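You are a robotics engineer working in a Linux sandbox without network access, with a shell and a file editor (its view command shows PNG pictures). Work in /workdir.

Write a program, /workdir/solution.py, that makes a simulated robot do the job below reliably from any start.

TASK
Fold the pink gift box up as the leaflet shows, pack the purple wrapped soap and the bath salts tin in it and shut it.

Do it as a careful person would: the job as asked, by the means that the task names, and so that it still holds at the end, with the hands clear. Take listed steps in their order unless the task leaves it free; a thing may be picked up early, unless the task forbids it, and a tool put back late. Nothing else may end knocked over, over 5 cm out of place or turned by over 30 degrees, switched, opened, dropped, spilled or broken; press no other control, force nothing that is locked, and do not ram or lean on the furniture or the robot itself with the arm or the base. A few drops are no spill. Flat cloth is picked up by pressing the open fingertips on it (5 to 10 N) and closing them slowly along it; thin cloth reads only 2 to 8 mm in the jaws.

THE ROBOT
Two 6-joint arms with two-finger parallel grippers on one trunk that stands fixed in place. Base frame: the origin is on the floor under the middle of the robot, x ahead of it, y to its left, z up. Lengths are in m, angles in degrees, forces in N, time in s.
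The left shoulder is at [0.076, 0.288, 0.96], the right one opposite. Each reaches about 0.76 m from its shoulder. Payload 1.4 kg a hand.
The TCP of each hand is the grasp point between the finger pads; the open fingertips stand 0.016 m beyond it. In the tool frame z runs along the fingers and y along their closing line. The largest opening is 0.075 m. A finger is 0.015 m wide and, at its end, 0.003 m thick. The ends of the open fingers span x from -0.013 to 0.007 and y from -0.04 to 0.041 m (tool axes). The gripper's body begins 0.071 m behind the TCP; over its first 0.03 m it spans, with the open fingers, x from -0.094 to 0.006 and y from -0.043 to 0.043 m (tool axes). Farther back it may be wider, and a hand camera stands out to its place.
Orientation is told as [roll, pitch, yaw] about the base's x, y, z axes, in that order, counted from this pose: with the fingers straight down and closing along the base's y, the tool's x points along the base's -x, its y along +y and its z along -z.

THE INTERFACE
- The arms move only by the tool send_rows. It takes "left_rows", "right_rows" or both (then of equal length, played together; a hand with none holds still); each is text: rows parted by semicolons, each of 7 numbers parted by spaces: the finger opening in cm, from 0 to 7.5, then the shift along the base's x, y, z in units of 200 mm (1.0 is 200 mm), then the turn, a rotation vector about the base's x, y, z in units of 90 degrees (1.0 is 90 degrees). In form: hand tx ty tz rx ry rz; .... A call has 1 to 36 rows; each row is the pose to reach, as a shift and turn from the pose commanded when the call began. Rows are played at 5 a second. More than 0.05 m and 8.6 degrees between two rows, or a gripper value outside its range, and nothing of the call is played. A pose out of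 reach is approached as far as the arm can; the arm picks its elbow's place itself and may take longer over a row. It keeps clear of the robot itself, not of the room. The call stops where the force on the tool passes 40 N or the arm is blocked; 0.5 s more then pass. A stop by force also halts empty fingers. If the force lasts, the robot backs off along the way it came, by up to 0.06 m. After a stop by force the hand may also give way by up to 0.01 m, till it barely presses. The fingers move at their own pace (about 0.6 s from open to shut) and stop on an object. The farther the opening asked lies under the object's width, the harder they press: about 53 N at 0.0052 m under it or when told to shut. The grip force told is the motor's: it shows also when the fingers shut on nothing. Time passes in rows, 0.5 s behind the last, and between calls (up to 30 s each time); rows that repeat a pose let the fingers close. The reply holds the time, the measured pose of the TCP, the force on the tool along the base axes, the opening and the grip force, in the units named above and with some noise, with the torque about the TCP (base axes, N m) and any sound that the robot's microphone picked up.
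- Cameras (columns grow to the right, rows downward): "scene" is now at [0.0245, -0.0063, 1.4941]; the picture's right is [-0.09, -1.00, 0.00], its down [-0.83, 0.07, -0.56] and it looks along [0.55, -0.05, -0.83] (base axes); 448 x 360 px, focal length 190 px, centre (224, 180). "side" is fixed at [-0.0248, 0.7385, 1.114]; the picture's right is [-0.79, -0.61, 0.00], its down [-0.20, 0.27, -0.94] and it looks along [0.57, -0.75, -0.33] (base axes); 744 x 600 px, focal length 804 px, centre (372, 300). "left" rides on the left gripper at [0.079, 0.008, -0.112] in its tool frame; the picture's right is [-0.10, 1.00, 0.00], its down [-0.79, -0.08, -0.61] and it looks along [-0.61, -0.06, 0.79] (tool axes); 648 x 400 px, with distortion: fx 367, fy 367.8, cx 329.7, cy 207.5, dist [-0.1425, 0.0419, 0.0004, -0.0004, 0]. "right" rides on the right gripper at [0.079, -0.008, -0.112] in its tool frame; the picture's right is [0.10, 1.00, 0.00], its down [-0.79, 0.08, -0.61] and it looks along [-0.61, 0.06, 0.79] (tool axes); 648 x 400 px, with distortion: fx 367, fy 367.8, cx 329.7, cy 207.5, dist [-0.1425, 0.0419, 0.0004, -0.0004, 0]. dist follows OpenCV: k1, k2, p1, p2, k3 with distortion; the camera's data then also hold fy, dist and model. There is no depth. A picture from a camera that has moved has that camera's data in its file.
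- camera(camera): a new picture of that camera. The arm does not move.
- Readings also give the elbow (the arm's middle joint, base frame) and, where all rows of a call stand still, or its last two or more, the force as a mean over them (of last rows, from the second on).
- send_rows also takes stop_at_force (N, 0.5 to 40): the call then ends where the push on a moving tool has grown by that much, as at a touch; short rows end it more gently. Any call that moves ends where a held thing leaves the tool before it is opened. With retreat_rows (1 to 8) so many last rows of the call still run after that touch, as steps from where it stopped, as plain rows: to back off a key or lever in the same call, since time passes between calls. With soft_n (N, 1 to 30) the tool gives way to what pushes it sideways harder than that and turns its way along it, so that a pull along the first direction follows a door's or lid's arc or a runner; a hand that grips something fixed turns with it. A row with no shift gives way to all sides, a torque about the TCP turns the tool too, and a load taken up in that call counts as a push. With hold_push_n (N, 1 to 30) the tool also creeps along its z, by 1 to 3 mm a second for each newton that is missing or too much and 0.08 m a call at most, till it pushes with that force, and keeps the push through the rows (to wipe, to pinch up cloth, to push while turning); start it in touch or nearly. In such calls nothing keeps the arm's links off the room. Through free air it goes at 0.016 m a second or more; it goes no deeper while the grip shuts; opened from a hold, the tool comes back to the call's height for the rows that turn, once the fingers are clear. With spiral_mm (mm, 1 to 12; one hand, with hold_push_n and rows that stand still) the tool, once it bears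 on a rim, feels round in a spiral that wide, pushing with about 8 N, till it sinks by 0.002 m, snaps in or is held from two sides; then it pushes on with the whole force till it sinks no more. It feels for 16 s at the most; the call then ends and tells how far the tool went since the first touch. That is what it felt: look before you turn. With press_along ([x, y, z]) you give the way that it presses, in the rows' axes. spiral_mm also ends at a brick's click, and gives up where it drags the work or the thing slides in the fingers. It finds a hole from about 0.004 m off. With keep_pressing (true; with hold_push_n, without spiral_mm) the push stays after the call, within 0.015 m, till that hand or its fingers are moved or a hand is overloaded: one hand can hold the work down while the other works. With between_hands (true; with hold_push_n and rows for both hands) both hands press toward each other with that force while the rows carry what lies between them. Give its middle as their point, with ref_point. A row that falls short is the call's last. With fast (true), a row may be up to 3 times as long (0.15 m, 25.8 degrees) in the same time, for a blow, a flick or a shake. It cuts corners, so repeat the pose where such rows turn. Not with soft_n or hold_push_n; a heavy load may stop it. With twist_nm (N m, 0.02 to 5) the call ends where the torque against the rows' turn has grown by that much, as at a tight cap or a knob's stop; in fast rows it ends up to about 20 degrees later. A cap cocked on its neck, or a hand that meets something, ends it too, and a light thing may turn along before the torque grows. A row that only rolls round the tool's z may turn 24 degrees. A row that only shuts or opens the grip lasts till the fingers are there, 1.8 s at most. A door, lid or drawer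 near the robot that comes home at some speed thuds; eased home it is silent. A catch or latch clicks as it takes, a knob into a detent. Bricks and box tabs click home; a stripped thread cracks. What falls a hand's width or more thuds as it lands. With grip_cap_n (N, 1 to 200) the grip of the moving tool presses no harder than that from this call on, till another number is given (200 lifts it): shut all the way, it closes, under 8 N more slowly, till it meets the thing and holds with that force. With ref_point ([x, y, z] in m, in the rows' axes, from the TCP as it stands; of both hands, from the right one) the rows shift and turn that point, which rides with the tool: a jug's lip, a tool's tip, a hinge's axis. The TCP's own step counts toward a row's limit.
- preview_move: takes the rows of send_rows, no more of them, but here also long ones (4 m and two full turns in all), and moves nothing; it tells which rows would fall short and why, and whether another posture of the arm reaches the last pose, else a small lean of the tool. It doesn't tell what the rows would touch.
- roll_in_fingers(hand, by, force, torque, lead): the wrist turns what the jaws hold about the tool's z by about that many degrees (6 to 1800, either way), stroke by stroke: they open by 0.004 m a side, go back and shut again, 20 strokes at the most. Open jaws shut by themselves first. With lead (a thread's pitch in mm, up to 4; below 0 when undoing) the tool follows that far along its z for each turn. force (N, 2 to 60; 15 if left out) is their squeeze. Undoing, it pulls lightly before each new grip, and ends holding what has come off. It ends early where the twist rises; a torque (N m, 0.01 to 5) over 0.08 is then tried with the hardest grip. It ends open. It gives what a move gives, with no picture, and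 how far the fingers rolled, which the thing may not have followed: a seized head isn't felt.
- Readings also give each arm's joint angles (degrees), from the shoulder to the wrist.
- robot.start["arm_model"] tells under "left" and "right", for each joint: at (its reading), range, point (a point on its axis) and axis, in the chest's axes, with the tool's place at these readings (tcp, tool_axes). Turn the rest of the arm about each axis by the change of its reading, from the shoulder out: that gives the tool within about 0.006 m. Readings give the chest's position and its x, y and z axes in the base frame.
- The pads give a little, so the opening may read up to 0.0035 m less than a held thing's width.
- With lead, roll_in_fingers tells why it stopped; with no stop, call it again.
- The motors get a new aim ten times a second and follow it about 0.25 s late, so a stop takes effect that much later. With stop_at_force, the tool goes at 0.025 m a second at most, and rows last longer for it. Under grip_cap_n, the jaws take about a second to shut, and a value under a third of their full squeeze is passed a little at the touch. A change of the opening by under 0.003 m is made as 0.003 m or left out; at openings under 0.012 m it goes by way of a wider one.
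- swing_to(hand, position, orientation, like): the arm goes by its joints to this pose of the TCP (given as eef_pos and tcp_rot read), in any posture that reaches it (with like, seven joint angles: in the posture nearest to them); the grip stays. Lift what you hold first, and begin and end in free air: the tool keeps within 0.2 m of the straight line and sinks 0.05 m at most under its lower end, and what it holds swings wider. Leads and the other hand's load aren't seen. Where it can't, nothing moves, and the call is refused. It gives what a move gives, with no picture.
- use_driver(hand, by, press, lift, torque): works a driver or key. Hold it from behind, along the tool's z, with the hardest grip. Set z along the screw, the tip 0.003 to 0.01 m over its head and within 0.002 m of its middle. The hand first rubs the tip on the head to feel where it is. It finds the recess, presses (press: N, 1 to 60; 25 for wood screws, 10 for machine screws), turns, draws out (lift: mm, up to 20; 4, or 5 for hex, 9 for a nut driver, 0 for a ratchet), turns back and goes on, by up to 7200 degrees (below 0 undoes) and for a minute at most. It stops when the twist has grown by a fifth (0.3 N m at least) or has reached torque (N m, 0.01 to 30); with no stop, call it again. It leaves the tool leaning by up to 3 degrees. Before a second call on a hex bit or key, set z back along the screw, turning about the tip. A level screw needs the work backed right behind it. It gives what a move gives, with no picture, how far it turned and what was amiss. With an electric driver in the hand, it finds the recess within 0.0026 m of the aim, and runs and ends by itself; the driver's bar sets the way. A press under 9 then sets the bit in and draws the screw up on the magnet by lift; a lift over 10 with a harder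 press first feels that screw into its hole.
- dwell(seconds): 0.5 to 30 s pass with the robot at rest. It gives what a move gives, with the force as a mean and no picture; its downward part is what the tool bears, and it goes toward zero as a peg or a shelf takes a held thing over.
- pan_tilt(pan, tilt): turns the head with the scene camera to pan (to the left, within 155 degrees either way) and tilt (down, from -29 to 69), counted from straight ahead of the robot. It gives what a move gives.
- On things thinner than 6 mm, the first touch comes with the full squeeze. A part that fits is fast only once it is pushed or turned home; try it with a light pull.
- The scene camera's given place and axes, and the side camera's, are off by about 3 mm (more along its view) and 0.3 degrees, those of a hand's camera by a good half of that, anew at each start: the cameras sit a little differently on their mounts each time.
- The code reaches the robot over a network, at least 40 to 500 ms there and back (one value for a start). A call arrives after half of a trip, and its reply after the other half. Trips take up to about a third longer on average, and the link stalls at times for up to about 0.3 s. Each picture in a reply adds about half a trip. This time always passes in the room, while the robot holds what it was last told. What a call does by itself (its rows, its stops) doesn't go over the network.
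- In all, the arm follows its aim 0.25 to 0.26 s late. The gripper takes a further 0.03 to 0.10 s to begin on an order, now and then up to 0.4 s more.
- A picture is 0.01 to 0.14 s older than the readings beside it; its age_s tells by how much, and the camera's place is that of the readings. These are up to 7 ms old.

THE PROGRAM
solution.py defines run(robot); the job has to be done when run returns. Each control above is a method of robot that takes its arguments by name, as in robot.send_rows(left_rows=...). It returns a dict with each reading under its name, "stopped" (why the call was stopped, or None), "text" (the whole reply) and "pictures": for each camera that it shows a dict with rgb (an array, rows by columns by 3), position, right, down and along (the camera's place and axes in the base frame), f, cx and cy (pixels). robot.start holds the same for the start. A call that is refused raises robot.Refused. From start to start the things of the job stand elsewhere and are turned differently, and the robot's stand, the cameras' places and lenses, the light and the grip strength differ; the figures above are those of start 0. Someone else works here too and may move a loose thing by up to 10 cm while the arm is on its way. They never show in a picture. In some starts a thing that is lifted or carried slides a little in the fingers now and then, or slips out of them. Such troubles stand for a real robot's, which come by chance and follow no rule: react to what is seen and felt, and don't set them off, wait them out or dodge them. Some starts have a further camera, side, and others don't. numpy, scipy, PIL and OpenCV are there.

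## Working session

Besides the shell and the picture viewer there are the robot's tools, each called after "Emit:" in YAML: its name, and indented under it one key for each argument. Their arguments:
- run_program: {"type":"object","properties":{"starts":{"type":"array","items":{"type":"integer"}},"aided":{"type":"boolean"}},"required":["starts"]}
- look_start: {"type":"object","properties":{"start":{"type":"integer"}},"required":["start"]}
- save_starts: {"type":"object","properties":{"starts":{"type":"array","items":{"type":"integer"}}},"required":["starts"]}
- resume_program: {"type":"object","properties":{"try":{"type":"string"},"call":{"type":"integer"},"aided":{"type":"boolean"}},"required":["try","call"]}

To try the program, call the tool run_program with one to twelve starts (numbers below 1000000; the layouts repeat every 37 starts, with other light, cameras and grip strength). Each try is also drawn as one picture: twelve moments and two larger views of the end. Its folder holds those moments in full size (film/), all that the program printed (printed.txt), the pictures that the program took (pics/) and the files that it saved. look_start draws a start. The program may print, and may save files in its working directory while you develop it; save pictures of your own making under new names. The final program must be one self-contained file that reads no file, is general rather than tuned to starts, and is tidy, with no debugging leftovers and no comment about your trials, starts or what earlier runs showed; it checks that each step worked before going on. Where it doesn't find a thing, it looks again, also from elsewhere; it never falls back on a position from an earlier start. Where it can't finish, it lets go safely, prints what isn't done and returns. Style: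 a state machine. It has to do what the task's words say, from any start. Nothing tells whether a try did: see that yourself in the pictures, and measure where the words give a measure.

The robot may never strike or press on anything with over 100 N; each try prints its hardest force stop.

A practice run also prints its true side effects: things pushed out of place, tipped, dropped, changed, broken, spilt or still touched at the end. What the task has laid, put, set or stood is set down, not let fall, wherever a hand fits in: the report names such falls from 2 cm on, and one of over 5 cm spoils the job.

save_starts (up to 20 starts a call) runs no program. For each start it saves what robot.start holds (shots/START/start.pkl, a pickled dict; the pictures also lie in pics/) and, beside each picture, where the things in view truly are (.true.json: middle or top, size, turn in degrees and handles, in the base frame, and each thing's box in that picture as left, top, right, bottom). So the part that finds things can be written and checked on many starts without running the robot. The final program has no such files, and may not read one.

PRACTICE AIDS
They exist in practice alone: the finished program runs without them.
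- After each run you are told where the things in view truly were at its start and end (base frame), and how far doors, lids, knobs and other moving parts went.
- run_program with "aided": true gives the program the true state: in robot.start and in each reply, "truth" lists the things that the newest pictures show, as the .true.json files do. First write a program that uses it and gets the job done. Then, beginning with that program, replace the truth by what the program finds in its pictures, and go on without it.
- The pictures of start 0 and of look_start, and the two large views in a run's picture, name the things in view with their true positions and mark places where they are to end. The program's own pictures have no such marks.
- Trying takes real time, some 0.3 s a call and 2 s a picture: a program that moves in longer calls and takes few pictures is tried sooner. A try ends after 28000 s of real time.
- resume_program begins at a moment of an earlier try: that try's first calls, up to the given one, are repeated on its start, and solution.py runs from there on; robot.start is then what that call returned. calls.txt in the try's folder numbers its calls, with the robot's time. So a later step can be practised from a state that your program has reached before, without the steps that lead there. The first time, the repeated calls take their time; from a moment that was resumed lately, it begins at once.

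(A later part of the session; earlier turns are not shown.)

```bash
cd /workdir && cat src/40_motion.py src/50_planner.py
```

```text
# ---------------------------------------------------------------- moving the arms

HOME = {hand: frame(DOWN, (0.30, y, 0.95)) for hand, y in zip(HANDS, (0.42, -0.42))}

# A point of a move: the tool's pose, the opening (m) and the force (N) to push with. None keeps what was.
Key = collections.namedtuple('Key', 'pose opening push', defaults=(None, None, None))


def camera_pose(picture):
    return frame(square([picture['right'], picture['down'], picture['along']]), picture['position'])


def backed(pose, distance):
    return pose @ shift(-EZ * distance)


def raised(pose, height):
    return shift(EZ * height) @ pose


def tip_gap(A, B):
    return gap(A @ shift(TIP), B @ shift(TIP))


def steps_in(change, step, turn_step):
    return max(np.linalg.norm(change[:3]) / step, np.degrees(np.linalg.norm(change[3:])) / turn_step)


def between(a, b, t):
    """The key that lies at t on the fingertips' straight way from a to b."""
    d = tip_gap(b.pose, a.pose) * t
    return Key(shift(d[:3]) @ about(apply(a.pose, TIP), d[3:]) @ a.pose, b.opening, a.push + (b.push - a.push) * t)


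class Arm:
    """One arm: its calibration, and what it has been told."""

    def __init__(self, rig, hand):
        start = rig.reading
        self.rig, self.hand = rig, hand
        self.nominal = self.chain = Chain(start['arm_model'][hand], np.array(start['chest position']))
        self.calibrated = None
        self.mount = self.lens = inv(self.read()) @ camera_pose(start['pictures'][hand])
        self.sight = View(start['pictures'][hand], self.mount)
        self.hide(self.sight, 0.04, np.eye(4))
        # In the tool frame: the point that pushes, and the corners of what the hand carries.
        self.contact, self.load = TIP, None
        # The pose that the robot was last told, and whether that is known only roughly.
        self.commanded, self.adrift = self.read(), True
        self.stop()

    def stop(self):
        """Takes the place where the arm is for its aim."""
        self.goal, self.opening, self.push, self.lag = self.joints(), min(self.width(), 0.075), NONE, np.zeros(6)

    def read(self):
        return frame(from_rpy(self.rig.reading[self.hand + '_tcp_rot']), self.rig.reading[self.hand + '_eef_pos'])

    def width(self):
        return max(self.rig.reading[self.hand + '_grip_width'], 0)

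    def grip(self):
        return self.rig.reading[self.hand + '_grip_force']

    def joints(self):
        return self.nominal.solve([self.read()])[0][0]

    def pose(self):
        return self.chain.poses(self.joints())[0]

    def aim(self):
        return self.chain.poses(self.goal)[0]

    def miss(self):
        """From where the point of contact is to where it should be."""
        return apply(self.aim(), self.contact) - apply(self.pose(), self.contact)

    def go(self, *keys, **options):
        self.rig.move({self: keys}, **options)

    def swing(self, pose):
        """Goes to a pose in free air, after which the robot's command is known exactly."""
        joints = self.chain.solve([pose])[0][0]
        target = self.nominal.poses(joints)[0]
        self.rig.call('swing_to', hand=self.hand, position=target[:3, 3].tolist(),
                      orientation=to_rpy(target[:3, :3]).tolist(), like=np.insert(np.degrees(joints), 2, 0).tolist())
        self.commanded, self.goal, self.lag, self.adrift = target, joints, np.zeros(6), False

    def withdraw(self):
        """Opens the fingers a little, and backs them out and up as far as the arm can follow."""
        here, opening = self.read(), min(self.width() + 0.015, 0.075)
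        keys = [Key(raised(backed(here, 0.05 * t), 0.04 * t * t), opening, NONE) for t in np.r_[0, 0, 0, np.linspace(0, 1, 8)]]
        with contextlib.suppress(Setback):
            self.rig.play({self: keys}, False, {'grip_cap_n': 200})
        self.stop()

    def settle(self, tries=2, within=0.0008):
        """Leans each joint against its friction till the tool is at its aim."""
        for _ in range(tries):
            if np.linalg.norm(self.miss()) < within:
                break
            joints = self.joints()
            error, lead = self.goal - joints, self.nominal.solve([self.commanded])[0][0] - joints
            size = np.where(error * lead > 0, np.clip(np.abs(lead), 0.6 * LAG, 2 * LAG), 0.8 * LAG)
            self.lag = np.where(np.abs(error) > np.radians(0.04), np.sign(error) * size, 0.5 * lead)
            self.go(Key())

    def lead(self, joints, key):
        """By how much the joints must be sent on to push as a key says, or as hard as the robot lets them."""
        (lead,), (far,) = self.chain.yields(joints, key.push, self.contact)
        return lead * min(1, MOST_LEAD / far)

    def commands(self, keys):
        """What to tell the robot so that the tool passes these keys and pushes as they say."""
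        path, short = self.chain.solve([key.pose for key in keys])
        beyond = np.abs(np.clip(path, self.chain.low, self.chain.high) - path)
        if short.max() > 0.015 or beyond.max() > 0.2 or np.abs(np.diff(np.r_[[self.goal], path], axis=0)).max() > 0.7:
            raise Setback(f'the {self.hand} arm cannot follow')
        leads = []
        for joints, key in zip(path, keys):
            change = joints - self.goal
            self.lag = np.where(np.abs(change) > 1e-4, np.clip(self.lag + 3 * change, -LAG, LAG), self.lag)
            self.goal, self.opening, self.push = joints, key.opening, key.push
            leads.append(self.lag + (self.lead(joints, key) if key.push.any() else 0))
        poses = self.nominal.poses(np.clip(path + leads, self.chain.low + 0.03, self.chain.high - 0.03))
        return [Key(pose, key.opening, NONE) for pose, key in zip(poses, keys)]

    def hide(self, view, opening, tool):
        for part in hand_parts(round(opening, 3))[:3]:
            view.hide(apply(tool, part))

    def hide_whole(self, view):
        joints = self.joints()
        for part in hand_parts(round(self.width(), 3)):
            view.hide(apply(self.pose(), part), 8)
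        places = [apply(T[0], p) for T, p in zip(self.chain.links(joints), self.chain.point)]
        ball = np.r_[np.eye(3), -np.eye(3)] * 0.05
        for a, b in zip(places[1:], places[2:]):
            view.hide(np.r_[a + ball, b + ball], 2)

    def picture(self):
        picture = self.rig.call('camera', camera=self.hand)['pictures'][self.hand]
        joints = self.nominal.solve([camera_pose(picture) @ inv(self.mount)])[0][0]
        tool = self.chain.poses(joints)[0]
        view = View(picture, tool @ self.lens)
        view.joints = joints
        self.hide(view, self.width(), tool)
        view.hide(SHELF.grid(12))
        self.rig.arms[OTHER[self.hand]].hide_whole(view)
        return view


class Rig:
    """The robot, with its newest readings and a count of the clicks that it has heard."""

    def __init__(self, robot):
        self.robot, self.reading, self.clicks = robot, robot.start, 0
        self.arms = {hand: Arm(self, hand) for hand in HANDS}

    def call(self, name, **arguments):
        try:
            reply = getattr(self.robot, name)(**arguments)
        except self.robot.Refused as refusal:
            raise Setback(f'{name} was refused: {refusal}') from None
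        if 'left_eef_pos' in reply:
            self.reading = reply
        self.clicks += ' '.join(re.findall('heard:.*', reply['text'])).count('click')
        return reply

    def wait(self, seconds):
        self.call('dwell', seconds=seconds)

    def picture(self):
        picture = self.call('camera', camera='scene')['pictures']['scene']
        view = View(picture, camera_pose(picture))
        for arm in self.arms.values():
            arm.hide_whole(view)
        return view

    def move(self, keys, step=0.03, turn_step=6.0, hold=0, carrying=False, **options):
        """Takes one or both arms through their keys, in rows of at most step (m) and turn_step (degrees)."""
        now = {arm: Key(arm.aim(), arm.opening, arm.push) for arm in keys}
        paths = {arm: [] for arm in keys}
        for stage in zip(*keys.values()):
            stage = [key if isinstance(key, Key) else Key(key) for key in stage]
            then = {arm: Key(*(old if new is None else new for old, new in zip(now[arm], key)))
                    for arm, key in zip(keys, stage)}
            count = int(max(max(steps_in(tip_gap(then[arm].pose, now[arm].pose), step, turn_step),
                                np.linalg.norm(then[arm].push - now[arm].push) / 3) for arm in keys)) + 1
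            for arm in keys:
                paths[arm] += [between(now[arm], then[arm], (i + 1) / count) for i in range(count)]
            now = then
        try:
            self.play({arm: arm.commands(path + path[-1:] * hold) for arm, path in paths.items()}, carrying, options)
        except Setback:
            for arm in keys:
                arm.stop()
            raise

    def play(self, commands, carrying, options):
        queue = collections.deque(zip(*commands.values()))
        while queue:
            rows, last = [], [Key(arm.commanded, None, NONE) for arm in commands]
            while queue and len(rows) < 36:
                if max(steps_in(gap(b.pose, a.pose), 0.049, 8.5) for a, b in zip(last, queue[0])) > 1:
                    queue.appendleft([between(a, b, 0.5) for a, b in zip(last, queue[0])])
                else:
                    last = queue.popleft()
                    rows.append(last)
            text = {}
            for arm, column in zip(commands, zip(*rows)):
                numbers = [(np.clip(key.opening * 100, 0, 7.5), *gap(key.pose, arm.commanded) / np.repeat([0.2, np.pi / 2], 3))
                           for key in column]
                text[arm.hand + '_rows'] = '; '.join(' '.join(f'{x:.5f}' for x in row) for row in numbers)
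            reply = self.call('send_rows', **text, **options)
            stopped = reply['stopped']
            for arm, key in zip(commands, last):
                arm.commanded = key.pose
                arm.adrift |= 'out of reach' in reply['text']
            if stopped:
                self.resume(commands)
                if carrying or 'left the tool' not in stopped:
                    raise Setback(stopped.split(';')[0])
                queue.extendleft(rows[max(int(re.search(r'row (\d+)', stopped)[1]) - 1, 0):][::-1])

    def resume(self, moving):
        """A stop makes both arms forget their commands. One that was only holding is given its own back."""
        holding = {arm: [Key(arm.commanded, arm.opening, NONE)] * 2 for arm in self.arms.values() if arm not in moving and arm.push.any()}
        for arm in self.arms.values():
            arm.commanded, arm.adrift = arm.read(), True
        if holding:
            self.play(holding, False, {})
# ---------------------------------------------------------------- planning
# "Room" is a clearance on a common scale: 1 where it is ample, 0 where none is left.

def shortfall(room):
    """What it costs to have only this much room."""
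    return np.where(room > 0, np.maximum(1 - room, 0) ** 2 + 0.03 * np.maximum(2.5 - room, 0), np.inf)


def card_room(box, poses, opening, touch=(), skip=()):
    """Per pose, the room between the hand and the card. The fingertips may meet the panels in touch."""
    def need(z, touched):
        return np.where(touched, np.interp(z, (-0.06, -0.015, 0), (0.005, -0.002, -0.008)), np.interp(z, (-0.06, 0), (0.007, 0.002)))

    keep, touched = (np.isin(RIM.panel, [PANELS.index(name) for name in names]) for names in (set(PANELS) - set(skip), touch))
    local = (box.rim[keep] - poses[:, None, :3, 3]) @ poses[:, :3, :3]
    spare = (hand_distance(local, opening) - HALF_CARD * MM - need(local[..., 2], touched[keep])).min(1)
    hand = np.vstack(hand_parts(round(opening, 3)))
    points = apply(poses, hand)
    for name in {'base', 'back wall', 'lid', 'front wall', *SIDES} - set(skip):
        spare = np.minimum(spare, (box.block(name).distance(points) - need(hand[:, 2], name in touch)).min(1))
    return spare / 0.006


class Ways:
    """The ways in which a hand might do its part, cheapest first.

    trace gives an option's tool poses, one for each of boxes; with no boxes, these poses do not move with the box. It also
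    sets the option's cost, and may set its support (one or two points that must have the table under them), its void (two
    that must not), its errand (poses elsewhere, which shun must keep clear of) and the hand that it is for.
    press is a force (N) that the hand should be able to exert.
    """

    def __init__(self, options, trace, boxes, opening, touch=(), skip=(), ignore=(), press=NONE, shun=None):
        poses, room = np.array([trace(option) for option in options]), np.full(len(options), 9.0)
        for k, box in enumerate(boxes):
            left = room > 0
            if left.any():
                room[left] = np.minimum(room[left], card_room(box, poses[left, k], opening, touch, skip))
        cost = shortfall(room) + np.array([option.cost for option in options])
        order = np.argsort(cost)[:np.isfinite(cost).sum()]
        self.options, self.poses, self.cost = [options[i] for i in order], poses[order], cost[order]
        self.opening, self.ignore, self.press, self.shun, self.still = opening, ignore, press, shun, not boxes
        self.hands = np.array([getattr(option, 'hand', '') for option in self.options])
        self.support, self.void = (np.reshape([np.broadcast_to(getattr(option, name, anywhere), (2, 3)) for option in self.options], (-1, 2, 3))
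                                   for name, anywhere in (('support', 2 * EX), ('void', -2 * EX)))


class Shape:
    """An arm in one posture, as an obstacle to the other."""

    def __init__(self, arm, joints, opening):
        (points,), radii = arm.chain.body(joints, round(opening, 3))
        self.hand, self.centres, self.radii = cKDTree(points[radii == 0]), points[radii > 0], radii[radii > 0]

    def room(self, arm, joints, opening):
        points, radii = arm.chain.body(joints, round(opening, 3))
        to_arm = (np.linalg.norm(points[:, :, None] - self.centres, axis=-1) - self.radii).min(-1)
        return ((np.minimum(self.hand.query(points, distance_upper_bound=0.15)[0], to_arm) - radii).min(1) - 0.014) / 0.02


class Planner:
    """Knows the furniture. Picks the ways to work, the places for the box and the paths through free air."""
    CORE = patch((-0.04, 0.04), (-0.03, 0.085))

    def __init__(self, rig, table, leaflet, tray):
        self.arms, self.random = rig.arms, np.random.default_rng(0)
        self.edge, self.table = table, Block(table, (0, -2, -0.06), (2, 2, 0))
        slope = leaflet @ frame(turn(EY * np.arctan2(LEAFLET.back, LEAFLET.height)))
        self.things = {'leaflet': Block(slope, (0, -LEAFLET.width / 2, -0.1),
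                                        (0.2, LEAFLET.width / 2, np.hypot(LEAFLET.back, LEAFLET.height))),
                       'tray': Block(tray, (*-TRAY / 2, 0), (*TRAY / 2, 0.026)),
                       # A nook with a basket on its roof stands on the table's far left corner.
                       'roof': Block(table, (0.37, leaflet[1, 3], 0.29), (1, 1, 0.6)),
                       'wall': Block(table, (0.41, leaflet[1, 3] + 0.56, 0), (1, 1, 0.6))}

    def inland(self, points):
        return apply(inv(self.edge), points)[..., 0]

    def clearance(self, arm, joints, opening, touching=True, ignore=()):
        """Per posture, the room between an arm and the robot and the furniture. Touching fingers may meet the table."""
        points, radii = arm.chain.body(joints, round(opening, 3))
        fingers = np.r_[np.vstack(hand_parts(round(opening, 3)))[:, 2] > -0.045, np.zeros((radii > 0).sum(), bool)]
        from_column = np.linalg.norm(points[:, :-6, :2] - arm.chain.point[0, :2], axis=-1) - radii[:-6]
        rooms = [(from_column - 0.1) / 0.03, (self.table.distance(points) - radii - 0.003 + fingers * touching) / 0.012]
        rooms += [(block.distance(points) - radii - 0.005) / 0.02
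                  for block in (TRUNK, SHELF, *(self.things[name] for name in self.things if name not in ignore))]
        return np.min([room.min(1) for room in rooms], 0)

    def picks(self, ways, arm, moved):
        """The best of the ways for one arm, were the box moved by this much."""
        footing = np.minimum(self.inland(apply(moved, ways.support)) - 0.008, -0.004 - self.inland(apply(moved, ways.void))).min(1) / 0.008
        left = np.flatnonzero((footing > 0) & (ways.hands != OTHER[arm.hand]))
        if not len(left):
            return []
        poses = ways.poses[left] if ways.still else moved @ ways.poses[left]
        joints, ease = (v.reshape(*poses.shape[:2], -1) for v in arm.chain.ease(poses.reshape(-1, 4, 4)))
        room = np.where(np.abs(np.diff(joints, axis=1)).max((1, 2), initial=0) < 1.8, ease.min((1, 2)), -1)
        cost = ways.cost[left] + shortfall(footing[left] + 0.2)
        order = np.argsort(cost + shortfall(room))[:min((room > 0).sum(), 24)]
        if not len(order):
            return []
        clear = self.clearance(arm, joints[order].reshape(-1, 6), ways.opening, True, ways.ignore).reshape(len(order), -1)
        cost = cost[order] + shortfall(np.minimum(room[order], clear.min(1)))
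        if ways.shun:
            errands = inv(moved) @ np.concatenate([ways.options[i].errand for i in left[order]])
            cost += shortfall(card_room(ways.shun, errands, ways.opening).reshape(len(order), -1).min(1))
        if ways.press.any():
            far = arm.chain.yields(joints[order].reshape(-1, 6), moved[:3, :3] @ ways.press, TIP)[1].reshape(len(order), -1)
            cost += 0.6 * np.maximum(far[:, 1:].mean(1) / MOST_LEAD - 0.7, 0)
        return [SimpleNamespace(**{**vars(ways.options[left[i]]), 'cost': c}, arm=arm, poses=poses[i], joints=joints[i])
                for c, i in sorted(zip(cost, order)) if np.isfinite(c)]

    def best(self, roles, moved=np.eye(4), bound=np.inf):
        """Cost and picks for a worker alone, or for a worker and a holder that keep clear of each other."""
        best = bound, None
        for hand, arm in self.arms.items():
            workers = self.picks(roles[0], arm, moved)
            if not workers or workers[0].cost >= best[0]:
                continue
            if len(roles) == 1:
                best = workers[0].cost, workers[:1]
                continue
            for holder in self.picks(roles[1], self.arms[OTHER[hand]], moved):
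                rivals = [worker for worker in workers[:10] if worker.cost + holder.cost < best[0]]
                if rivals:
                    room = Shape(holder.arm, holder.joints[-1], roles[1].opening).room(
                        arm, np.concatenate([worker.joints for worker in rivals]), roles[0].opening)
                    cost = shortfall(room.reshape(len(rivals), -1).min(1)) + [holder.cost + worker.cost for worker in rivals]
                    if cost.min() < best[0]:
                        best = cost.min(), [rivals[cost.argmin()], holder]
        return best if best[1] else (np.inf, None)

    def stations(self, box):
        """A grid of moves of the box, the cell that leaves it be, and how much room it has in each cell."""
        x, y, yaw = *box.place[:2, 3], heading(box.place)
        dx, dy = np.arange(-15, 16) * 0.02, np.arange(-14, 15) * 0.04
        dx = dx[(dx == 0) | (np.abs(self.inland(box.place[:3, 3]) + dx - 0.15) < 0.14)]
        dy = dy[(dy == 0) | (np.abs(y + dy - 0.08) < 0.28)]
        moves = np.array([[[lying(x + a, y + b, yaw + c) @ inv(box.place) for c in range(0, 360, 15)] for b in dy] for a in dx])
        here, flat = (np.abs(dx).argmin(), np.abs(dy).argmin(), 0), moves.reshape(-1, 4, 4)
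        points = apply(flat, box.rim[::2])
        room = np.min([block.distance(points).min(1) for block in (TRUNK, SHELF, *self.things.values())], 0) / 0.02 - 0.3
        room = np.minimum(room, self.inland(apply(flat @ box.place, self.CORE)).min(1) / 0.01).reshape(moves.shape[:3])
        return moves, here, np.where(room >= min(room[here], 0), np.maximum(room, 0.05), -1)

    def carries(self, grips, moves, here, fit):
        """Per cell, the cost of getting the box there; and a function that gives the first leg of that way."""
        cells, links, turning = np.arange(fit.size).reshape(fit.shape), [], any(o.side for o in grips.options)
        free, holds = np.flatnonzero(fit > 0), list(itertools.product(self.arms.values(), range(len(grips.options))))
        steps = [d for d in itertools.product((-1, 0, 1), repeat=3) if d > (0, 0, 0) and (turning or not d[2])]
        nearby = [np.roll(np.pad(cells, [(1, 1), (1, 1), (0, 0)], constant_values=-1), d, (0, 1, 2))[1:-1, 1:-1].ravel() for d in steps]
        for n, (arm, i) in enumerate(holds, 1):
            joints, room, moved = np.zeros((fit.size + 1, 6)), np.full(fit.size + 1, -1.0), moves.reshape(-1, 4, 4)[free]
            joints[free], room[free] = arm.chain.ease(moved @ grips.poses[i, -1])
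            room[free] = np.minimum(room[free], np.maximum(self.inland(apply(moved, grips.support[i])).min(1) / 0.01, 0.4))
            near = np.flatnonzero(room > 0.3)
            if len(near):
                room[near] = np.minimum(room[near], self.clearance(arm, joints[near], grips.opening))
            near = np.flatnonzero(room > 0.3)
            links.append((near, near + n * fit.size, 0.06 + (grips.cost[i] + shortfall(room[near])) / 6))
            for d, others in zip(steps, nearby):
                a = near[(room[others[near]] > 0.3) & (np.abs(joints[near] - joints[others[near]]).max(1) < 0.6)]
                tight = shortfall(np.minimum(fit.flat[a], fit.flat[others[a]]))
                links.append((a + n * fit.size, others[a] + n * fit.size, 0.006 * np.linalg.norm(d) + 0.1 * tight))
        size = fit.size * (len(holds) + 1)
        starts, ends, lengths = map(np.concatenate, zip(*links or [(free[:0],) * 3]))
        cost, before = dijkstra(coo_matrix((lengths, (starts, ends)), (size, size)), False, cells[here], True)

        def first_leg(cell):
            nodes = [cell]
            while before[nodes[0]] >= 0:
                nodes.insert(0, before[nodes[0]])
            leg = list(itertools.takewhile(lambda node: node >= fit.size, nodes[1:]))
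            arm, i = holds[leg[0] // fit.size - 1]
            return SimpleNamespace(**vars(grips.options[i]), arm=arm, moves=[moves.reshape(-1, 4, 4)[node % fit.size] for node in leg])

        return cost[:fit.size], first_leg

    def station(self, box, wishes, grips, bound):
        """The wish that costs least once the box is moved for it, and the first leg of that move; or Nones if none is under bound."""
        moves, here, fit = self.stations(box)
        way_there, first_leg = self.carries(grips, moves, here, fit)
        way_there = np.where(way_there > 0, way_there + 0.3 * shortfall(fit.ravel()), np.inf)
        floors, best = [[sum(ways.cost.min(initial=9) for ways in roles) + 0.05 for roles in wish.plans] for wish in wishes], None
        for cell in np.argsort(way_there):
            hopes = [way_there[cell] + wish.wear + sum(floor) for wish, floor in zip(wishes, floors)]
            if min(hopes) + 0.15 >= bound:
                break
            for wish, floor, total in zip(wishes, floors, hopes):
                for roles, least in zip(wish.plans, floor):
                    if total < bound:
                        total += self.best(roles, moves.reshape(-1, 4, 4)[cell], bound - total + least)[0] - least
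                if total < bound:
                    bound, best = total, (wish, cell)
        return (best[0], first_leg(best[1])) if best else (None, None)

    def free_room(self, arm, joints, opening, box):
        """Per posture, the room of an arm that should touch nothing."""
        poses, other = arm.chain.poses(joints), self.arms[OTHER[arm.hand]]
        solved, room = arm.chain.ease(poses)
        room = np.where(np.abs(solved - joints).max(1) < 0.01, room + 0.5, -1)
        if arm.load is not None:
            load = apply(poses, arm.load)
            room = np.minimum(room, np.min([box.block(name).distance(load).min(1) for name in PANELS], 0) / 0.008)
        return np.min([room, self.clearance(arm, joints, opening, False), card_room(box, poses, opening) / 2.5,
                       Shape(other, other.goal, other.opening).room(arm, joints, opening)], 0)

    def path(self, arm, pose, opening, box):
        """Postures along a way through free air to a pose."""
        start, (end, home) = arm.goal, arm.chain.solve([pose, HOME[arm.hand]])[0]

        def routes():
            yield ()
            for a, b in ((0.035, 0), (0.04, 0.04), (0.08, 0.08), (0.02, 0.1), (0.1, 0.02), (0.14, 0.14)):
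                yield arm.chain.solve([raised(arm.aim(), a), raised(pose, b)])[0]
            for _ in range(120):
                via = start + np.sort(self.random.random(2))[:, None] * (end - start)
                via[:, :5] += (home - via)[:, :5] * self.random.uniform(0, 0.8)
                yield via + self.random.normal((0, -0.15, -0.1, 0, 0, 0), 0.15, (2, 6))

        need, best = min(1, self.free_room(arm, np.array([start, end]), opening, box).min() - 0.05), (-np.inf, None)
        for via in routes():
            path = np.concatenate([np.linspace(a, b, int(np.abs(b - a) @ [10, 10, 10, 5, 5, 4]) + 3)[1:]
                                   for a, b in zip([start, *via], [*via, end])])
            best = max(best, (self.free_room(arm, path, opening, box).min(), path), key=lambda pair: pair[0])
            if best[0] >= need:
                break
        if best[0] < min(need - 0.4, 0):
            raise Setback(f'no clear way for the {arm.hand} arm')
        return best[1]
```

```bash
cd /workdir && cat src/60_bench.py src/80_job.py src/90_dev.py
```

```text
# ---------------------------------------------------------------- keeping track of the box

WOBBLE = 0.002, 0.5
RANGES = {name: (-6, 120) for name in PANELS}


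def convincing(fit):
    return fit.count > 50 and fit.share > 0.6 and not fit.missed


class Bench:
    """The workplace: the arms, the furniture, the box as it was last seen, and the looking that keeps them known."""

    def __init__(self, rig):
        self.rig, self.arms, self.planner = rig, rig.arms, None
        self.box, self.gifts = Box(np.eye(4)), gifts()
        # Hinges that rest on the table or are locked, and the ranges of those that were moved since the last look.
        self.fixed, self.unsure, self.guesses = dict(self.box.angle), {}, []
        self.pressed, self.hunted, self.latest = 0, None, self.arms['left']
        self.random = np.random.default_rng(0)

    def survey(self, pan):
        """Finds the furniture and the box with the head's camera."""
        self.rig.call('pan_tilt', pan=pan, tilt=57)
        view = self.rig.picture()
        table, sure = find_table([view])
        leaflet, sure_too = find_leaflet([view], table)
        view.hide(leaflet_corners(leaflet), 1)
        tray, _ = find_tray([view], table @ shift((0.18, -0.1, 0)), (0.18, 0.45))
        fit = max((find_box(view, box, table) for box in [self.box, *self.guesses]), key=lambda fit: fit.score)
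        if min(sure, sure_too) < 0.4 or fit.count < 40 or fit.share < 0.4:
            raise Setback('the table, the leaflet or the box is not to be seen')
        self.planner, self.box = Planner(self.rig, table, leaflet, tray), self.box.at(fit.box.place)

    def travel(self, arm, pose, opening=None):
        """Takes an arm through free air to a pose. The fingers move only there, lest they catch the card."""
        arm.chain, arm.contact, self.latest = arm.calibrated or arm.chain, TIP, arm
        opening = arm.opening if opening is None else opening
        path = self.planner.path(arm, pose, max(opening, arm.width()), self.box)
        keys = [Key(pose, push=NONE) for pose in arm.chain.poses(path)]
        if arm.load is not None:
            return arm.go(*keys, step=0.02, carrying=True)
        if abs(opening - arm.opening) > 0.001:
            keys += [Key(opening=opening)] * 3
        arm.go(*keys, step=0.04, turn_step=7.5, grip_cap_n=200)
        if arm.adrift and self.planner.free_room(arm, arm.goal[None], opening, self.box)[0] > 0.8:
            arm.swing(pose)

    def park(self, *arms):
        for arm in arms:
            if steps_in(gap(arm.aim(), HOME[arm.hand]), 0.03, 10) > 1:
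                self.travel(arm, HOME[arm.hand])

    def release(self):
        """Sets down what a hand carries, and backs both hands away from the card, the one that holds it last."""
        for arm in (self.latest, self.other(self.latest)):
            with contextlib.suppress(Setback):
                if arm.load is not None and arm.width() > 0.03:
                    arm.go(raised(arm.aim(), TABLE + 0.006 - apply(arm.aim(), arm.load)[:, 2].min()), step=0.005, stop_at_force=8)
            arm.load = None
            if self.planner and (arm.push.any() or self.planner.free_room(arm, arm.joints()[None], arm.width(), self.box)[0] < 1):
                arm.withdraw()

    def clear_hands(self):
        for arm in self.arms.values():
            with contextlib.suppress(Setback):
                self.park(arm)

    def locked(self):
        """Whether the front wall stands and both its tabs have clicked, or it has borne pressing thrice. It then holds the sides too."""
        if self.box.angle['front wall'] < 80:
            self.rig.clicks = self.pressed = 0
        if self.rig.clicks + self.pressed < 3 or not self.pressed:
            return False
        self.fixed.update(zip(FRONT, (89.5, 86, 93)), **dict.fromkeys(FRONT_EARS, 90), **dict.fromkeys(SIDES, 89))
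        self.box = self.box.bent(self.fixed)
        return True

    def holds(self, gift):
        x, y, _ = np.abs(apply(inv(self.box.place), gift.place[:3, 3]))
        return x < 0.06 and y < 0.045

    def find(self, gift):
        """Looks for a gift where it was, then on the tray, in the box and round these."""
        things, self.hunted = self.planner.things, None
        spots = [place[:3, 3] for place in (gift.place, things['tray'].pose, self.box.place) if place is not None]
        spots += [spots[-2] + d for d in ring(0.12, 5)] + [spots[-1] + d for d in ring(0.17, 5)]
        things.pop(gift.name, None)
        gift.place, gift.spot, views = None, None, []
        while spots:
            spot = np.r_[spots.pop(0)[:2], TABLE + 0.023]
            plans = [view for arm in self.arms.values() if arm.calibrated for view in self.viewpoints(arm, spot, 0.2, 0.3, 20)]
            if not plans:
                continue
            views.append(self.take(max(plans, key=lambda view: 3 * self.shows(view, spot) - 0.12 * view.distance)))
            found = gift.find(views[-1:], spot, 0.2)
            if found is not None and self.shows(views[-1], found[:3, 3]) < 0.8 and gift.place is None:
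                spots.insert(0, found[:3, 3])
                gift.place = found
            elif found is not None:
                gift.place = found
                if self.holds(gift):
                    gift.spot = apply(inv(self.box.place), found[:3, 3])
                else:
                    things[gift.name] = gift.block()
                return
        raise Setback(f'the {gift.name} is not to be seen')

    def shows(self, view, spot):
        """How well a view shows the surroundings of a spot: from 0 to 1."""
        pixels, depth = view.project(spot + ring(0.045, 12))
        unhidden = self.box.cast(view.pose[:3, 3], view.rays(pixels))[0] * depth < 1
        return np.mean(view.read(view.clear, pixels) * unhidden) * min(1, 0.3 + unit(view.pose[:3, 3] - spot)[2])

    def other(self, arm):
        return self.arms[OTHER[arm.hand]]

    def hinges(self, free=3.0):
        """How far each hinge may be from the angle that it is believed to have."""
        return {name: 8.0 if name in self.unsure else 0.7 if name in self.fixed else free for name in PANELS}

    def expect(self, angles, *guesses, low=-30, high=30):
        """Notes the angles that hinges should have after a step, and others that they may have if it failed."""
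        for name, angle in angles.items():
            self.fixed.pop(name, None)
            self.unsure[name] = max(min(angle + low, self.box.angle[name] - 6), -6), angle + high
        self.box, self.guesses = self.box.bent(angles), [self.box.bent(guess) for guess in guesses]

    def doubt(self, names):
        """Has the next look measure anew the hinges that carry these panels, unless they are fixed."""
        carriers = [name for name in PANELS if family(name) & set(names) and name not in self.fixed]
        self.expect({name: self.box.angle[name] for name in carriers})

    def approach(self, arm, pose, opening):
        """Brings a hand near the card, makes sure that the card is still there, and corrects the arm by what it sees."""
        self.travel(arm, pose, opening)
        self.glance(arm)

    def glance(self, arm):
        view = arm.picture()
        fit = refine([view], self.box, 0.0015, self.hinges(1.5), WOBBLE)
        if fit.expected > 40 and fit.share < 0.45:
            self.doubt(fit.missed)
            raise Setback('the box is not as it was')
        arm.chain = arm.chain.adjusted(0, fit.views[0].pose @ inv(view.pose))
        self.box = fit.box.bent(self.fixed)

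    def viewpoints(self, arm, target, near=0.17, far=0.32, count=40):
        """Postures in free air from which the arm's camera sees a point, and the views from them."""
        draw, n = self.random.uniform, 30 * count
        lean = np.radians(draw(0, 45, n)) * way(draw(0, 360, n))
        R = (Rotation.from_rotvec(np.c_[lean.real, lean.imag, np.zeros(n)]) * Rotation.from_rotvec(draw(0, 2 * np.pi, (n, 1)) * EZ)).as_matrix() @ DOWN
        spot = apply(arm.lens, np.c_[draw(-0.35, 0.35, n), draw(-0.35, -0.05, n), np.ones(n)] * draw(near, far, (n, 1)))
        poses = np.tile(np.eye(4), (n, 1, 1))
        poses[:, :3, :3], poses[:, :3, 3] = R, target - np.einsum('nij,nj->ni', R, spot)
        joints, ease = arm.chain.ease(poses)
        joints = joints[(ease > 0.5) & (poses[:, 2, 3] > TABLE + 0.09)][:3 * count]
        if len(joints):
            joints = joints[self.planner.free_room(arm, joints, 0.075, self.box) > 1.2][:count]
        return [self.view_from(arm, posture) for posture in joints]

    @staticmethod
    def view_from(arm, joints):
        view = copy.copy(arm.sight)
        view.arm, view.joints, view.pose = arm, joints, arm.chain.poses(joints)[0] @ arm.lens
        view.distance = np.abs(joints - arm.goal) @ [1, 1, 1, 0.5, 0.5, 0.3]
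        return view

    def take(self, plan):
        """Takes the picture that a planned view stands for."""
        if plan.distance > 0.01:
            self.travel(plan.arm, plan.arm.chain.poses(plan.joints)[0], 0.0)
        return plan.arm.picture()

    def calibrate(self, arm):
        """Fits the offsets of an arm's joints, its place and its camera's mount to pictures of the box."""
        self.park(self.other(arm))
        seen, tried, values = [], [], np.zeros(18)
        for _ in range(14):
            target = self.box.rim[self.random.integers(len(RIM.point))] * 0.4 + self.box.rim.mean(0) * 0.6
            plans = self.viewpoints(arm, target, *((0.17, 0.32) if seen else (0.27, 0.38)))
            if not plans:
                continue
            plan = max(plans, key=lambda view: min(len(view.edges(self.box, 3).depth), 45 if seen else 999) / 30 - 0.15 * view.distance
                       + min((np.linalg.norm((view.joints - joints) * [2, 2, 2, 1, 1, 0.5]) for joints in tried), default=0))
            tried.append(plan.joints)
            fit = self.register(self.take(plan), 0.03 if len(seen) > 1 else 0.07)
            if fit.count > 50 and fit.share > 0.65:
                seen.append(fit)
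                values, misfits = fit_arm(arm, seen, values, self.box.place[:3, 3])
                if np.sum(misfits < 3) >= 8:
                    arm.calibrated = arm.chain
                    return
        arm.chain, arm.lens = arm.nominal, arm.mount
        raise Setback(f'the {arm.hand} arm could not be calibrated')

    def register(self, view, reach):
        """Fits the pose of a view that may be far off to the box."""
        found = copy.copy(view)
        found.pose = self.box.place @ inv(relocate([view], self.box, reach, 12).place) @ view.pose
        fits = [refine([start], self.box, 1e-5, self.hinges(1.0), (0.02, 4), (30, 20, 12, 8, 5, 3)) for start in (view, found)]
        return max(fits, key=lambda fit: fit.score)

    def look(self):
        """Takes pictures, each from where it tells the most, till the box is known again."""
        arms, views, known = [arm for arm in self.arms.values() if arm.calibrated], [], 0
        for arm in arms:
            arm.chain = arm.calibrated
        wanted = np.r_[np.repeat([0.001, 0.001, 0.007], 1), np.radians([1.5 if name in self.unsure else 4 for name in PANELS])]
        prior = np.diag(spreads(0.02, self.hinges(), WOBBLE)[:OWN] ** -2.0)
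        for attempt in range(6):
            moved = np.isin(RIM.panel, [PANELS.index(name) for name in self.unsure or PANELS])
            plans = [self.view_from(arm, arm.goal) for arm in arms if not views]
            plans += [view for arm in arms for view in self.viewpoints(arm, self.box.rim[moved].mean(0) * 0.6 + self.box.rim.mean(0) * 0.4, count=20)]
            if not plans:
                continue
            gains = [foreseen(view, self.box, WOBBLE) for view in plans]
            doubts = [np.sqrt(np.diag(np.linalg.inv(prior + known + gain))) for gain, _ in gains]
            worth = [np.log(min(count, 130) + 1) - np.log(np.maximum(doubt / wanted, 1)).sum() - 0.12 * view.distance - 0.3 * (view.distance > 0.01)
                     for view, doubt, (_, count) in zip(plans, doubts, gains)]
            views = views[-3:] + [self.take(plans[np.argmax(worth)])]
            known = known * 0.7 + gains[np.argmax(worth)][0]
            fit = self.explain(views)
            if fit.count > 50 and fit.share > 0.6:
                self.box = fit.box.bent({name: angle for name, angle in self.fixed.items() if abs(fit.box.angle[name] - angle) < 12})
                if (convincing(fit) or attempt > 2) and (max((fit.doubt[name] for name in self.unsure), default=0) < 2.5 or attempt > 1):
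                    self.fixed = {name: angle for name, angle in self.fixed.items() if self.box.angle[name] == angle}
                    self.unsure, self.guesses = {}, []
                    return
        raise Setback('the box is lost')

    def explain(self, views):
        """The state of the box that agrees best with the views."""
        def polished(box, slide=0.005):
            return refine(views, box, slide, self.hinges(), WOBBLE)

        def scanned(fit, ranges):
            box = fit.box
            for name in PANELS:
                if name in ranges:
                    box = scan(fit.views, box, name, *ranges[name])
            return max(fit, polished(box), key=lambda fit: fit.score)

        best, moving = polished(self.box), set().union(*map(family, self.unsure)) if len(self.unsure) < 3 else ()
        guesses = sorted(self.guesses, key=lambda guess: -sum(view.agreement(guess.at(best.box.place)) for view in best.views))
        for reach, swing in ((0, 0), (0.03, 12), (0.13, 45)):
            for box in [self.box, *(guess.at(self.box.place) for guess in guesses[:3])]:
                fit = scanned(polished(relocate(views, box, reach, swing, skip=moving) if reach else box), self.unsure)
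                best = max(best, fit, key=lambda fit: fit.score)
            if best.missed and best.share > 0.5:
                best = scanned(best, {name: RANGES[name] for name in best.missed
                                      if name not in ('base', 'wall top') and self.fixed.get(name) != 0})
            if convincing(best):
                break
        return best


def fit_arm(arm, fits, values, centre):
    """Sets the arm's calibration by the fitted poses of its views; gives the values and each view's misfit."""
    def use(x):
        arm.chain = arm.nominal.adjusted(x[:6], shift(x[12:15]) @ about(centre, x[15:]))
        arm.lens = frame(turn(x[9:12]), x[6:9]) @ arm.mount

    def misfits(x):
        use(x)
        return np.einsum('nij,nj->ni', weights, [gap(fit.views[0].pose, pose) for fit, pose in zip(fits, arm.chain.poses(joints) @ arm.lens)])

    joints, prior = np.array([fit.views[0].joints for fit in fits]), np.repeat([0.05, 0.05, 0.002, 0.005, 0.012, 0.015], 3)
    unmodelled = np.diag(np.repeat([0.0008, 0.003], 3) ** 2)
    weights = np.array([np.linalg.inv(np.linalg.cholesky(fit.covariance[OWN:, OWN:] + unmodelled)) for fit in fits])
    values = least_squares(lambda x: np.r_[misfits(x).ravel(), x / prior], values, loss='soft_l1', f_scale=2, x_scale=prior).x
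< truncated lines 272-300 >
...over

    def start(self):
        for arm in self.bench.arms.values():
            arm.swing(HOME[arm.hand])
        return self.survey

    def survey(self):
        bench = self.bench
        self.surveys += 1
        if self.surveys > 8:
            return self.give_up
        if bench.planner:
            bench.clear_hands()
        bench.survey((4, -12, 18)[(self.surveys - 1) % 3])
        if not any(arm.calibrated for arm in bench.arms.values()):
            bench.calibrate(bench.arms['left' if bench.box.place[1, 3] > 0 else 'right'])
        return self.look

    def look(self):
        self.bench.look()
        if self.bench.hunted:
            self.bench.find(self.bench.hunted)
        return self.choose

    def stalled(self, name):
        """Whether the last try at a fold added nothing."""
        before = self.before.get(f'fold the {name}')
        return before and self.bench.box.angle[name] < before.angle[name] + 2

    def folded(self, name, good, fair, least, patience):
        """Whether a fold will do. It should rest at good. Fair is enough once it has stalled, and least when tries are spent."""
        spent = name in self.met or self.tries[f'fold the {name}'] >= patience
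        if self.bench.box.angle[name] >= (least if spent else fair if self.stalled(name) else good):
            self.met.add(name)
            return True
        return False

    def open_steps(self):
        """The skills that would further the first step of the leaflet that is not done."""
        bench, angle = self.bench, self.bench.box.angle
        if not bench.locked():
            if angle['front wall'] >= 80:
                return [LockFront()]
            return ([Stroke(name) for name in SIDES if not self.folded(name, 75, 66, 55, 8)]
                    or [Ear(name, 112) for name in FRONT_EARS if not self.folded(name, 52, 46, 38, 2)]
                    + [Ear(name, 156) for name in BACK_EARS if not self.folded(name, 83, 75, 62, 2)]
                    or [RollFront()])
        on_lid = ([Stroke(name) for name in WINGS if not self.folded(name, 87, 83, 80, 9)]
                  or [Stroke(name) for name in ['flap'] if not self.folded(name, 50, 45, 40, 8)])
        if on_lid:
            return on_lid if angle['base'] > 25 else [RaiseBack()]
        if angle['base'] > 10:
            return [SetDown()]
        loose = [gift for gift in bench.gifts if gift.spot is None]
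        for gift in loose:
            if gift.place is None:
                bench.find(gift)
        if loose:
            packs = [Pack(gift) for gift in loose]
            return [pack for pack in packs if any(o.cost < 0.9 for o in pack.takes(bench))][:1] or [Pull(loose[0])]
        return [] if angle['back wall'] > 80 and angle['lid'] > 82 else [Shut()]

    def rate(self, skill):
        """A skill's plans, what they cost where the box now is, and what its earlier tries add to that."""
        plans = skill.plans(self.bench)
        bests = [self.bench.planner.best(roles) for roles in plans]
        return SimpleNamespace(skill=skill, plans=plans, picks=bests[0][1], cost=sum(min(cost, 9) for cost, _ in bests),
                               wear=0.15 * self.tries[skill.label])

    def choose(self):
        """Picks the next skill, keeping to the one in hand while it gets on, and has the box moved if that helps."""
        bench = self.bench
        self.skills = self.open_steps()
        if not self.skills:
            return self.finish
        skills = [skill for skill in self.skills if self.tries[skill.label] < skill.PATIENCE]
        if not skills:
            return self.give_up
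        if self.skill and (self.legs or not self.stalled(getattr(self.skill, 'name', None))):
            skills = [skill for skill in skills if skill.label == self.skill.label] or skills
        wishes = [self.rate(skill) for skill in skills]
        best = min(wishes, key=lambda wish: wish.cost + wish.wear)
        self.skill, self.picks = best.skill, best.picks
        if best.cost > 0.5 * sum(map(len, best.plans)) and self.legs < (2 if self.picks else 6):
            wish, self.leg = bench.planner.station(bench.box, wishes, Carry().grips(bench.box), min(best.cost, 6) + best.wear - 0.1)
            if wish:
                self.skill = wish.skill
                return self.carry
        if not self.picks:
            self.tries[self.skill.label] += 1
            raise Setback(f'no way to {self.skill.label}')
        return self.work

    def prepare(self, arms):
        """Calibrates the arms that are new to the work and parks the idle one. Tells whether the plan still holds."""
        new = [arm for arm in arms if not arm.calibrated]
        for arm in new:
            self.bench.calibrate(arm)
        self.bench.park(*(arm for arm in self.bench.arms.values() if arm is not arms[-1]))
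        return not new

    def carry(self):
        if not self.prepare([self.leg.arm]):
            return self.choose
        self.legs += 1
        Carry().do(self.bench, self.leg)
        return self.look

    def work(self):
        if not self.prepare([o.arm for o in self.picks]):
            return self.choose
        self.legs = 0
        self.tries[self.skill.label] += 1
        self.before[self.skill.label] = self.bench.box
        self.skill.do(self.bench, *self.picks)
        return self.look

    def recover(self):
        self.bench.release()
        return self.look

    def finish(self):
        self.bench.clear_hands()
        self.bench.rig.wait(20)
        self.bench.look()
        if self.open_steps():
            return self.choose
        self.bench.clear_hands()
        print('The box is folded, packed and shut.')

    def give_up(self):
        print('Not done:', ', '.join(skill.label for skill in self.skills) or 'finding the box', 'and all that follows.')
        self.bench.release()
        self.bench.clear_hands()


def run(robot):
    Job(robot).run()


# ================================================================ development hooks
import base64, io, pickle, time, zlib, traceback, os
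CONFIG = {}
#CONFIG#
DEV = SimpleNamespace(out=None, calls=0, truth={}, t=0, pics=0, job=None, cpu=0, views=[])
def P(*a):
    if DEV.out is None: DEV.out = open('out.txt', 'w')
    print(f'[{DEV.calls} t{DEV.t:.0f} c{time.process_time() - DEV.cpu:.0f}]', *a, file=DEV.out, flush=True)
def fm(v): return ','.join(str(int(round(x))) for x in v)
def short(n): return n.replace('pink gift box ', '').replace('lid wing', 'wing').replace('lid flap', 'flap')
def ab(k): return ''.join(w[0] for w in k.split()) if ' ' in k else k
def angles(A): return ' '.join(f'{ab(k)}={v:.0f}' for k, v in A.items() if abs(v) > 1.5)
def true_box():
    t = DEV.truth.get('pink gift box')
    if not t: return ''
    A = {short(k): v['now'] for k, v in DEV.truth.items() if k.startswith('pink gift box ') and 'now' in v}
    return f"{fm(np.array(t['centre']) * 1000)} yaw {t['yaw']:.1f} tilt {t.get('tilt', 0):.0f} " + angles({k: A[k] for k in PANELS if k in A})
def est_box(box): return f"{fm(box.point(0, 0, 0, 'base') * 1000)} yaw {wrapped(heading(box.place)):.1f} " + angles(box.angle)

def tru(name): return next((v['now'] for k, v in DEV.truth.items() if short(k) == name), 0)
def NOTE(s, skill, o, box):
    if not DEV.truth or not CONFIG.get('notes', 1): return
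    arm = o.arm; H = box.hinge(skill.name); R = H[:3, :3].T; z = -(R @ arm.pose()[:3, 2]); a = tru(skill.name)
    tips = [apply(inv(H) @ arm.pose(), inner_tip(o, m * arm.width())) * 1000 for m in (1, -1)]
    P(f'   {s:7} a={a:5.1f} lean {np.degrees(np.arctan2(-z[0], z[2])):5.1f} w {arm.width() * 1000:.1f} g {arm.grip()} pin {fm(tips[0])} out {fm(tips[1])}',
      'card', fm(R @ (DEV.truth['pink gift box']['centre'] - box.point(0, 0, 0, 'base')) * 1000), 'F', fm(R @ arm.rig.reading[arm.hand + '_force']), 'cmd', fm([np.linalg.norm(gap(arm.commanded, arm.read())[:3]) * 1000]))
_call = Rig.call
def call(self, name, **k):
    try: r = _call(self, name, **k)
    except Setback as e: P('REFUSED', name, e); raise
    DEV.calls += 1; DEV.t = r.get('time', DEV.t)
    for t in r.get('truth') or []: DEV.truth[t['name']] = t
    if name == 'camera' and CONFIG.get('pics', 1):
        for c, p in r['pictures'].items(): cv2.imwrite(f'my_{DEV.calls:04d}_{c}.jpg', p['rgb'][..., ::-1], [cv2.IMWRITE_JPEG_QUALITY, 92])
    if r.get('stopped'): P('  stopped:', r['stopped'][:90])
    if 'heard' in r['text']: P('  ', re.findall('heard:.*', r['text']))
    if 'out of reach' in r['text']: P('   out of reach')
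    return r
Rig.call = call

def changes():
    now = true_box().replace('yaw ', 'y=').replace('tilt ', 't=').split(); old = getattr(DEV, 'told', []); DEV.told = now
    return ' '.join([w for w in now if w not in old] + [w.split('=')[0] + '=0' for w in old if '=' in w and not any(v.startswith(w.split('=')[0] + '=') for v in now)])
_move = Rig.move
def move(self, keys, **k):
    f = sys._getframe(1)
    while f.f_code.co_name in ('go', 'move'): f = f.f_back
    try: _move(self, keys, **k)
    finally:
        if CONFIG.get('moves', 1) and f.f_code.co_name not in ('travel',):
            for a in keys:
                P(f"    {f.f_code.co_name[:4]}:{f.f_lineno % 1000} {a.hand[0]} miss {fm(a.miss() * 1000)} w{a.width() * 1000:.0f} {'p ' + fm(a.push) if a.push.any() else ''} F {fm(self.reading[a.hand + '_force'])}",
                  changes() if CONFIG.get('moves', 1) > 1 else '')
import sys
Rig.move = move

def traced(cls, name, before=None, after=None):
    old = getattr(cls, name)
    def new(self, *a, **k):
        if before: before(self, *a, **k)
        r = old(self, *a, **k)
        if after: after(self, r, *a, **k)
        return r
    new.__name__ = name
    setattr(cls, name, new)

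def light(view):
    v = copy.copy(view); v.__dict__.pop('odds', None); v.__dict__.pop('arm', None)
    return dict(pose=v.pose, f=v.f, centre=v.centre, size=v.size, clear=cv2.imencode('.png', v.clear)[1], jpg=cv2.imencode('.jpg', v.rgb[..., ::-1], [cv2.IMWRITE_JPEG_QUALITY, 96])[1])
def keep(kind, bench, views, **more):
    if CONFIG.get('pics', 1):
        pickle.dump(dict(views=[light(v) for v in views], place=bench.box.place, angle=bench.box.angle, fixed=bench.fixed, unsure=bench.unsure,
                         guesses=[g.angle for g in bench.guesses], truth=DEV.truth, **more), open(f'v_{DEV.calls:04d}_{kind}.pkl', 'wb'))
def fit_text(f): return f'n {f.count}/{f.expected} share {f.share:.2f} score {f.score:.0f} missed {[ab(m) for m in f.missed]}'
def explained(b, f, views):
    P('  explain', len(views), fit_text(f), '|', est_box(f.box))
    keep('look', b, views, fit=(f.box.place, f.box.angle, [v.pose for v in f.views]))
traced(Bench, 'explain', None, explained)
traced(Bench, 'look', None, lambda b, r: (P('SEEN ', est_box(b.box)), P('TRUE ', true_box())))
traced(Bench, 'register', None, lambda b, f, v, reach: (P('  register', fit_text(f), fm(gap(f.views[0].pose, v.pose) * np.repeat([1000, 57.3], 3))),
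                                                      keep('reg', b, [v], fit=(f.box.place, f.box.angle, [u.pose for u in f.views]))))
traced(Bench, 'survey', None, lambda b, r, pan: P('SURVEY', est_box(b.box), '| true', true_box(), '| edge', fm(b.planner.edge[:2, 3] * 1000),
       {k: fm(t.pose[:3, 3] * 1000) for k, t in b.planner.things.items()}))
traced(Bench, 'find', None, lambda b, r, g: P('FOUND', g.name, fm(g.place[:3, 3] * 1000), round(heading(g.place)), 'packed' * (g.spot is not None),
       '| true', [(fm(np.array(t['centre']) * 1000), t.get('yaw')) for k, t in DEV.truth.items() if k == g.name]))
_fit_arm = fit_arm
def fit_arm(arm, fits, values, centre):
    v, m = _fit_arm(arm, fits, values, centre)
    P('  cal', arm.hand, np.degrees(v[:6]).round(1), 'moved', fm(v[12:15] * 1000), np.degrees(v[15:]).round(1), 'misfit', m.round(1)); return v, m
_refine = refine
def refine(views, box, *a):
    f = _refine(views, box, *a)
    if sys._getframe(1).f_code.co_name == 'glance':
        P('  glance', fit_text(f), 'view', (gap(f.views[0].pose, views[0].pose) * np.repeat([1000, 57.3], 3)).round(1), 'box', fm(gap(f.box.place, box.place)[:2] * 1000))
        keep('glance', DEV.job.bench, views, fit=(f.box.place, f.box.angle, [u.pose for u in f.views]))
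    return f
def option(o): return o.arm.hand + ' ' + ' '.join(f'{k}={v:.2f}' if isinstance(v, float) else f'{k}={v}' for k, v in vars(o).items() if np.isscalar(v))
def chose(j, r):
    if r.__name__ == 'carry': P('== CARRY for', j.skill.label, option(j.leg), '->', est_box(j.bench.box.at(j.leg.moves[-1] @ j.bench.box.place))[:24])
    elif r.__name__ == 'work': P('== WORK', j.skill.label, ' | '.join(map(option, j.picks)))
    else: P('==', r.__name__)

class Saver(pickle.Pickler):
    def persistent_id(self, o):
        if o is DEV.job.bench.rig.robot: return 'robot'
        if isinstance(o, type) and globals().get(o.__name__) is o and o.__module__ == Box.__module__: return 'class ' + o.__name__
        if callable(o) and getattr(o, '__name__', '') == '<lambda>': return 'tint %d' % [g.tint for g in DEV.job.bench.gifts].index(o)
        if isinstance(o, np.ndarray) and o.size > 200000 and (o.ndim == 3 or o.dtype == np.float32): return 'none'
        if o is DEV.job.bench.rig.reading: return 'reading'
class Loader(pickle.Unpickler):
    def persistent_load(self, k):
        return {'robot': DEV.robot, 'none': None, 'reading': DEV.robot.start}[k] if ' ' not in k else globals().get(k[6:], SimpleNamespace) if k[0] == 'c' else gifts()[int(k[5:])].tint
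class Stop(BaseException): pass
def choosing(j):
    if CONFIG.get('save', 1):
        b = io.BytesIO(); Saver(b).dump((j, DEV.calls, DEV.truth)); open(f'state_{DEV.calls:04d}.bin', 'wb').write(zlib.compress(b.getvalue()))
    if any(s.label.endswith(w) for w in CONFIG.get('until', []) for s in j.open_steps()) or DEV.t > CONFIG.get('time', 1e9) + DEV.t0: raise Stop
traced(Job, 'choose', choosing, chose)
traced(Job, 'after', lambda j, e, s: None if isinstance(e, Setback) else P('CRASH', traceback.format_exc()))
_print = print
def print(*a, **k):
    if 'file' not in k: P('PRINT', *a)
    _print(*a, **k)

def run(robot):
    DEV.cpu, DEV.robot, DEV.t0 = time.process_time(), robot, robot.start.get('time', 0)
    try:
        if 'state' in CONFIG and not (robot.start.get('time', 9) < 0.5):
            DEV.job, DEV.calls, DEV.truth = Loader(io.BytesIO(zlib.decompress(base64.b64decode(CONFIG['state'])))).load()
            DEV.job.start = DEV.job.choose
            exec(CONFIG.get('patch', ''), globals(), dict(job=DEV.job, bench=DEV.job.bench))
        else:
            for t in robot.start.get('truth') or []: DEV.truth[t['name']] = t
            DEV.job = Job(robot)
        DEV.job.run()
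    except Stop: P('STOP')
    except Exception: P('CRASH', traceback.format_exc()); _print('CRASH', traceback.format_exc()[-300:])
    P('END', true_box(), dict(DEV.job.tries), 'setbacks', DEV.job.setbacks)
```

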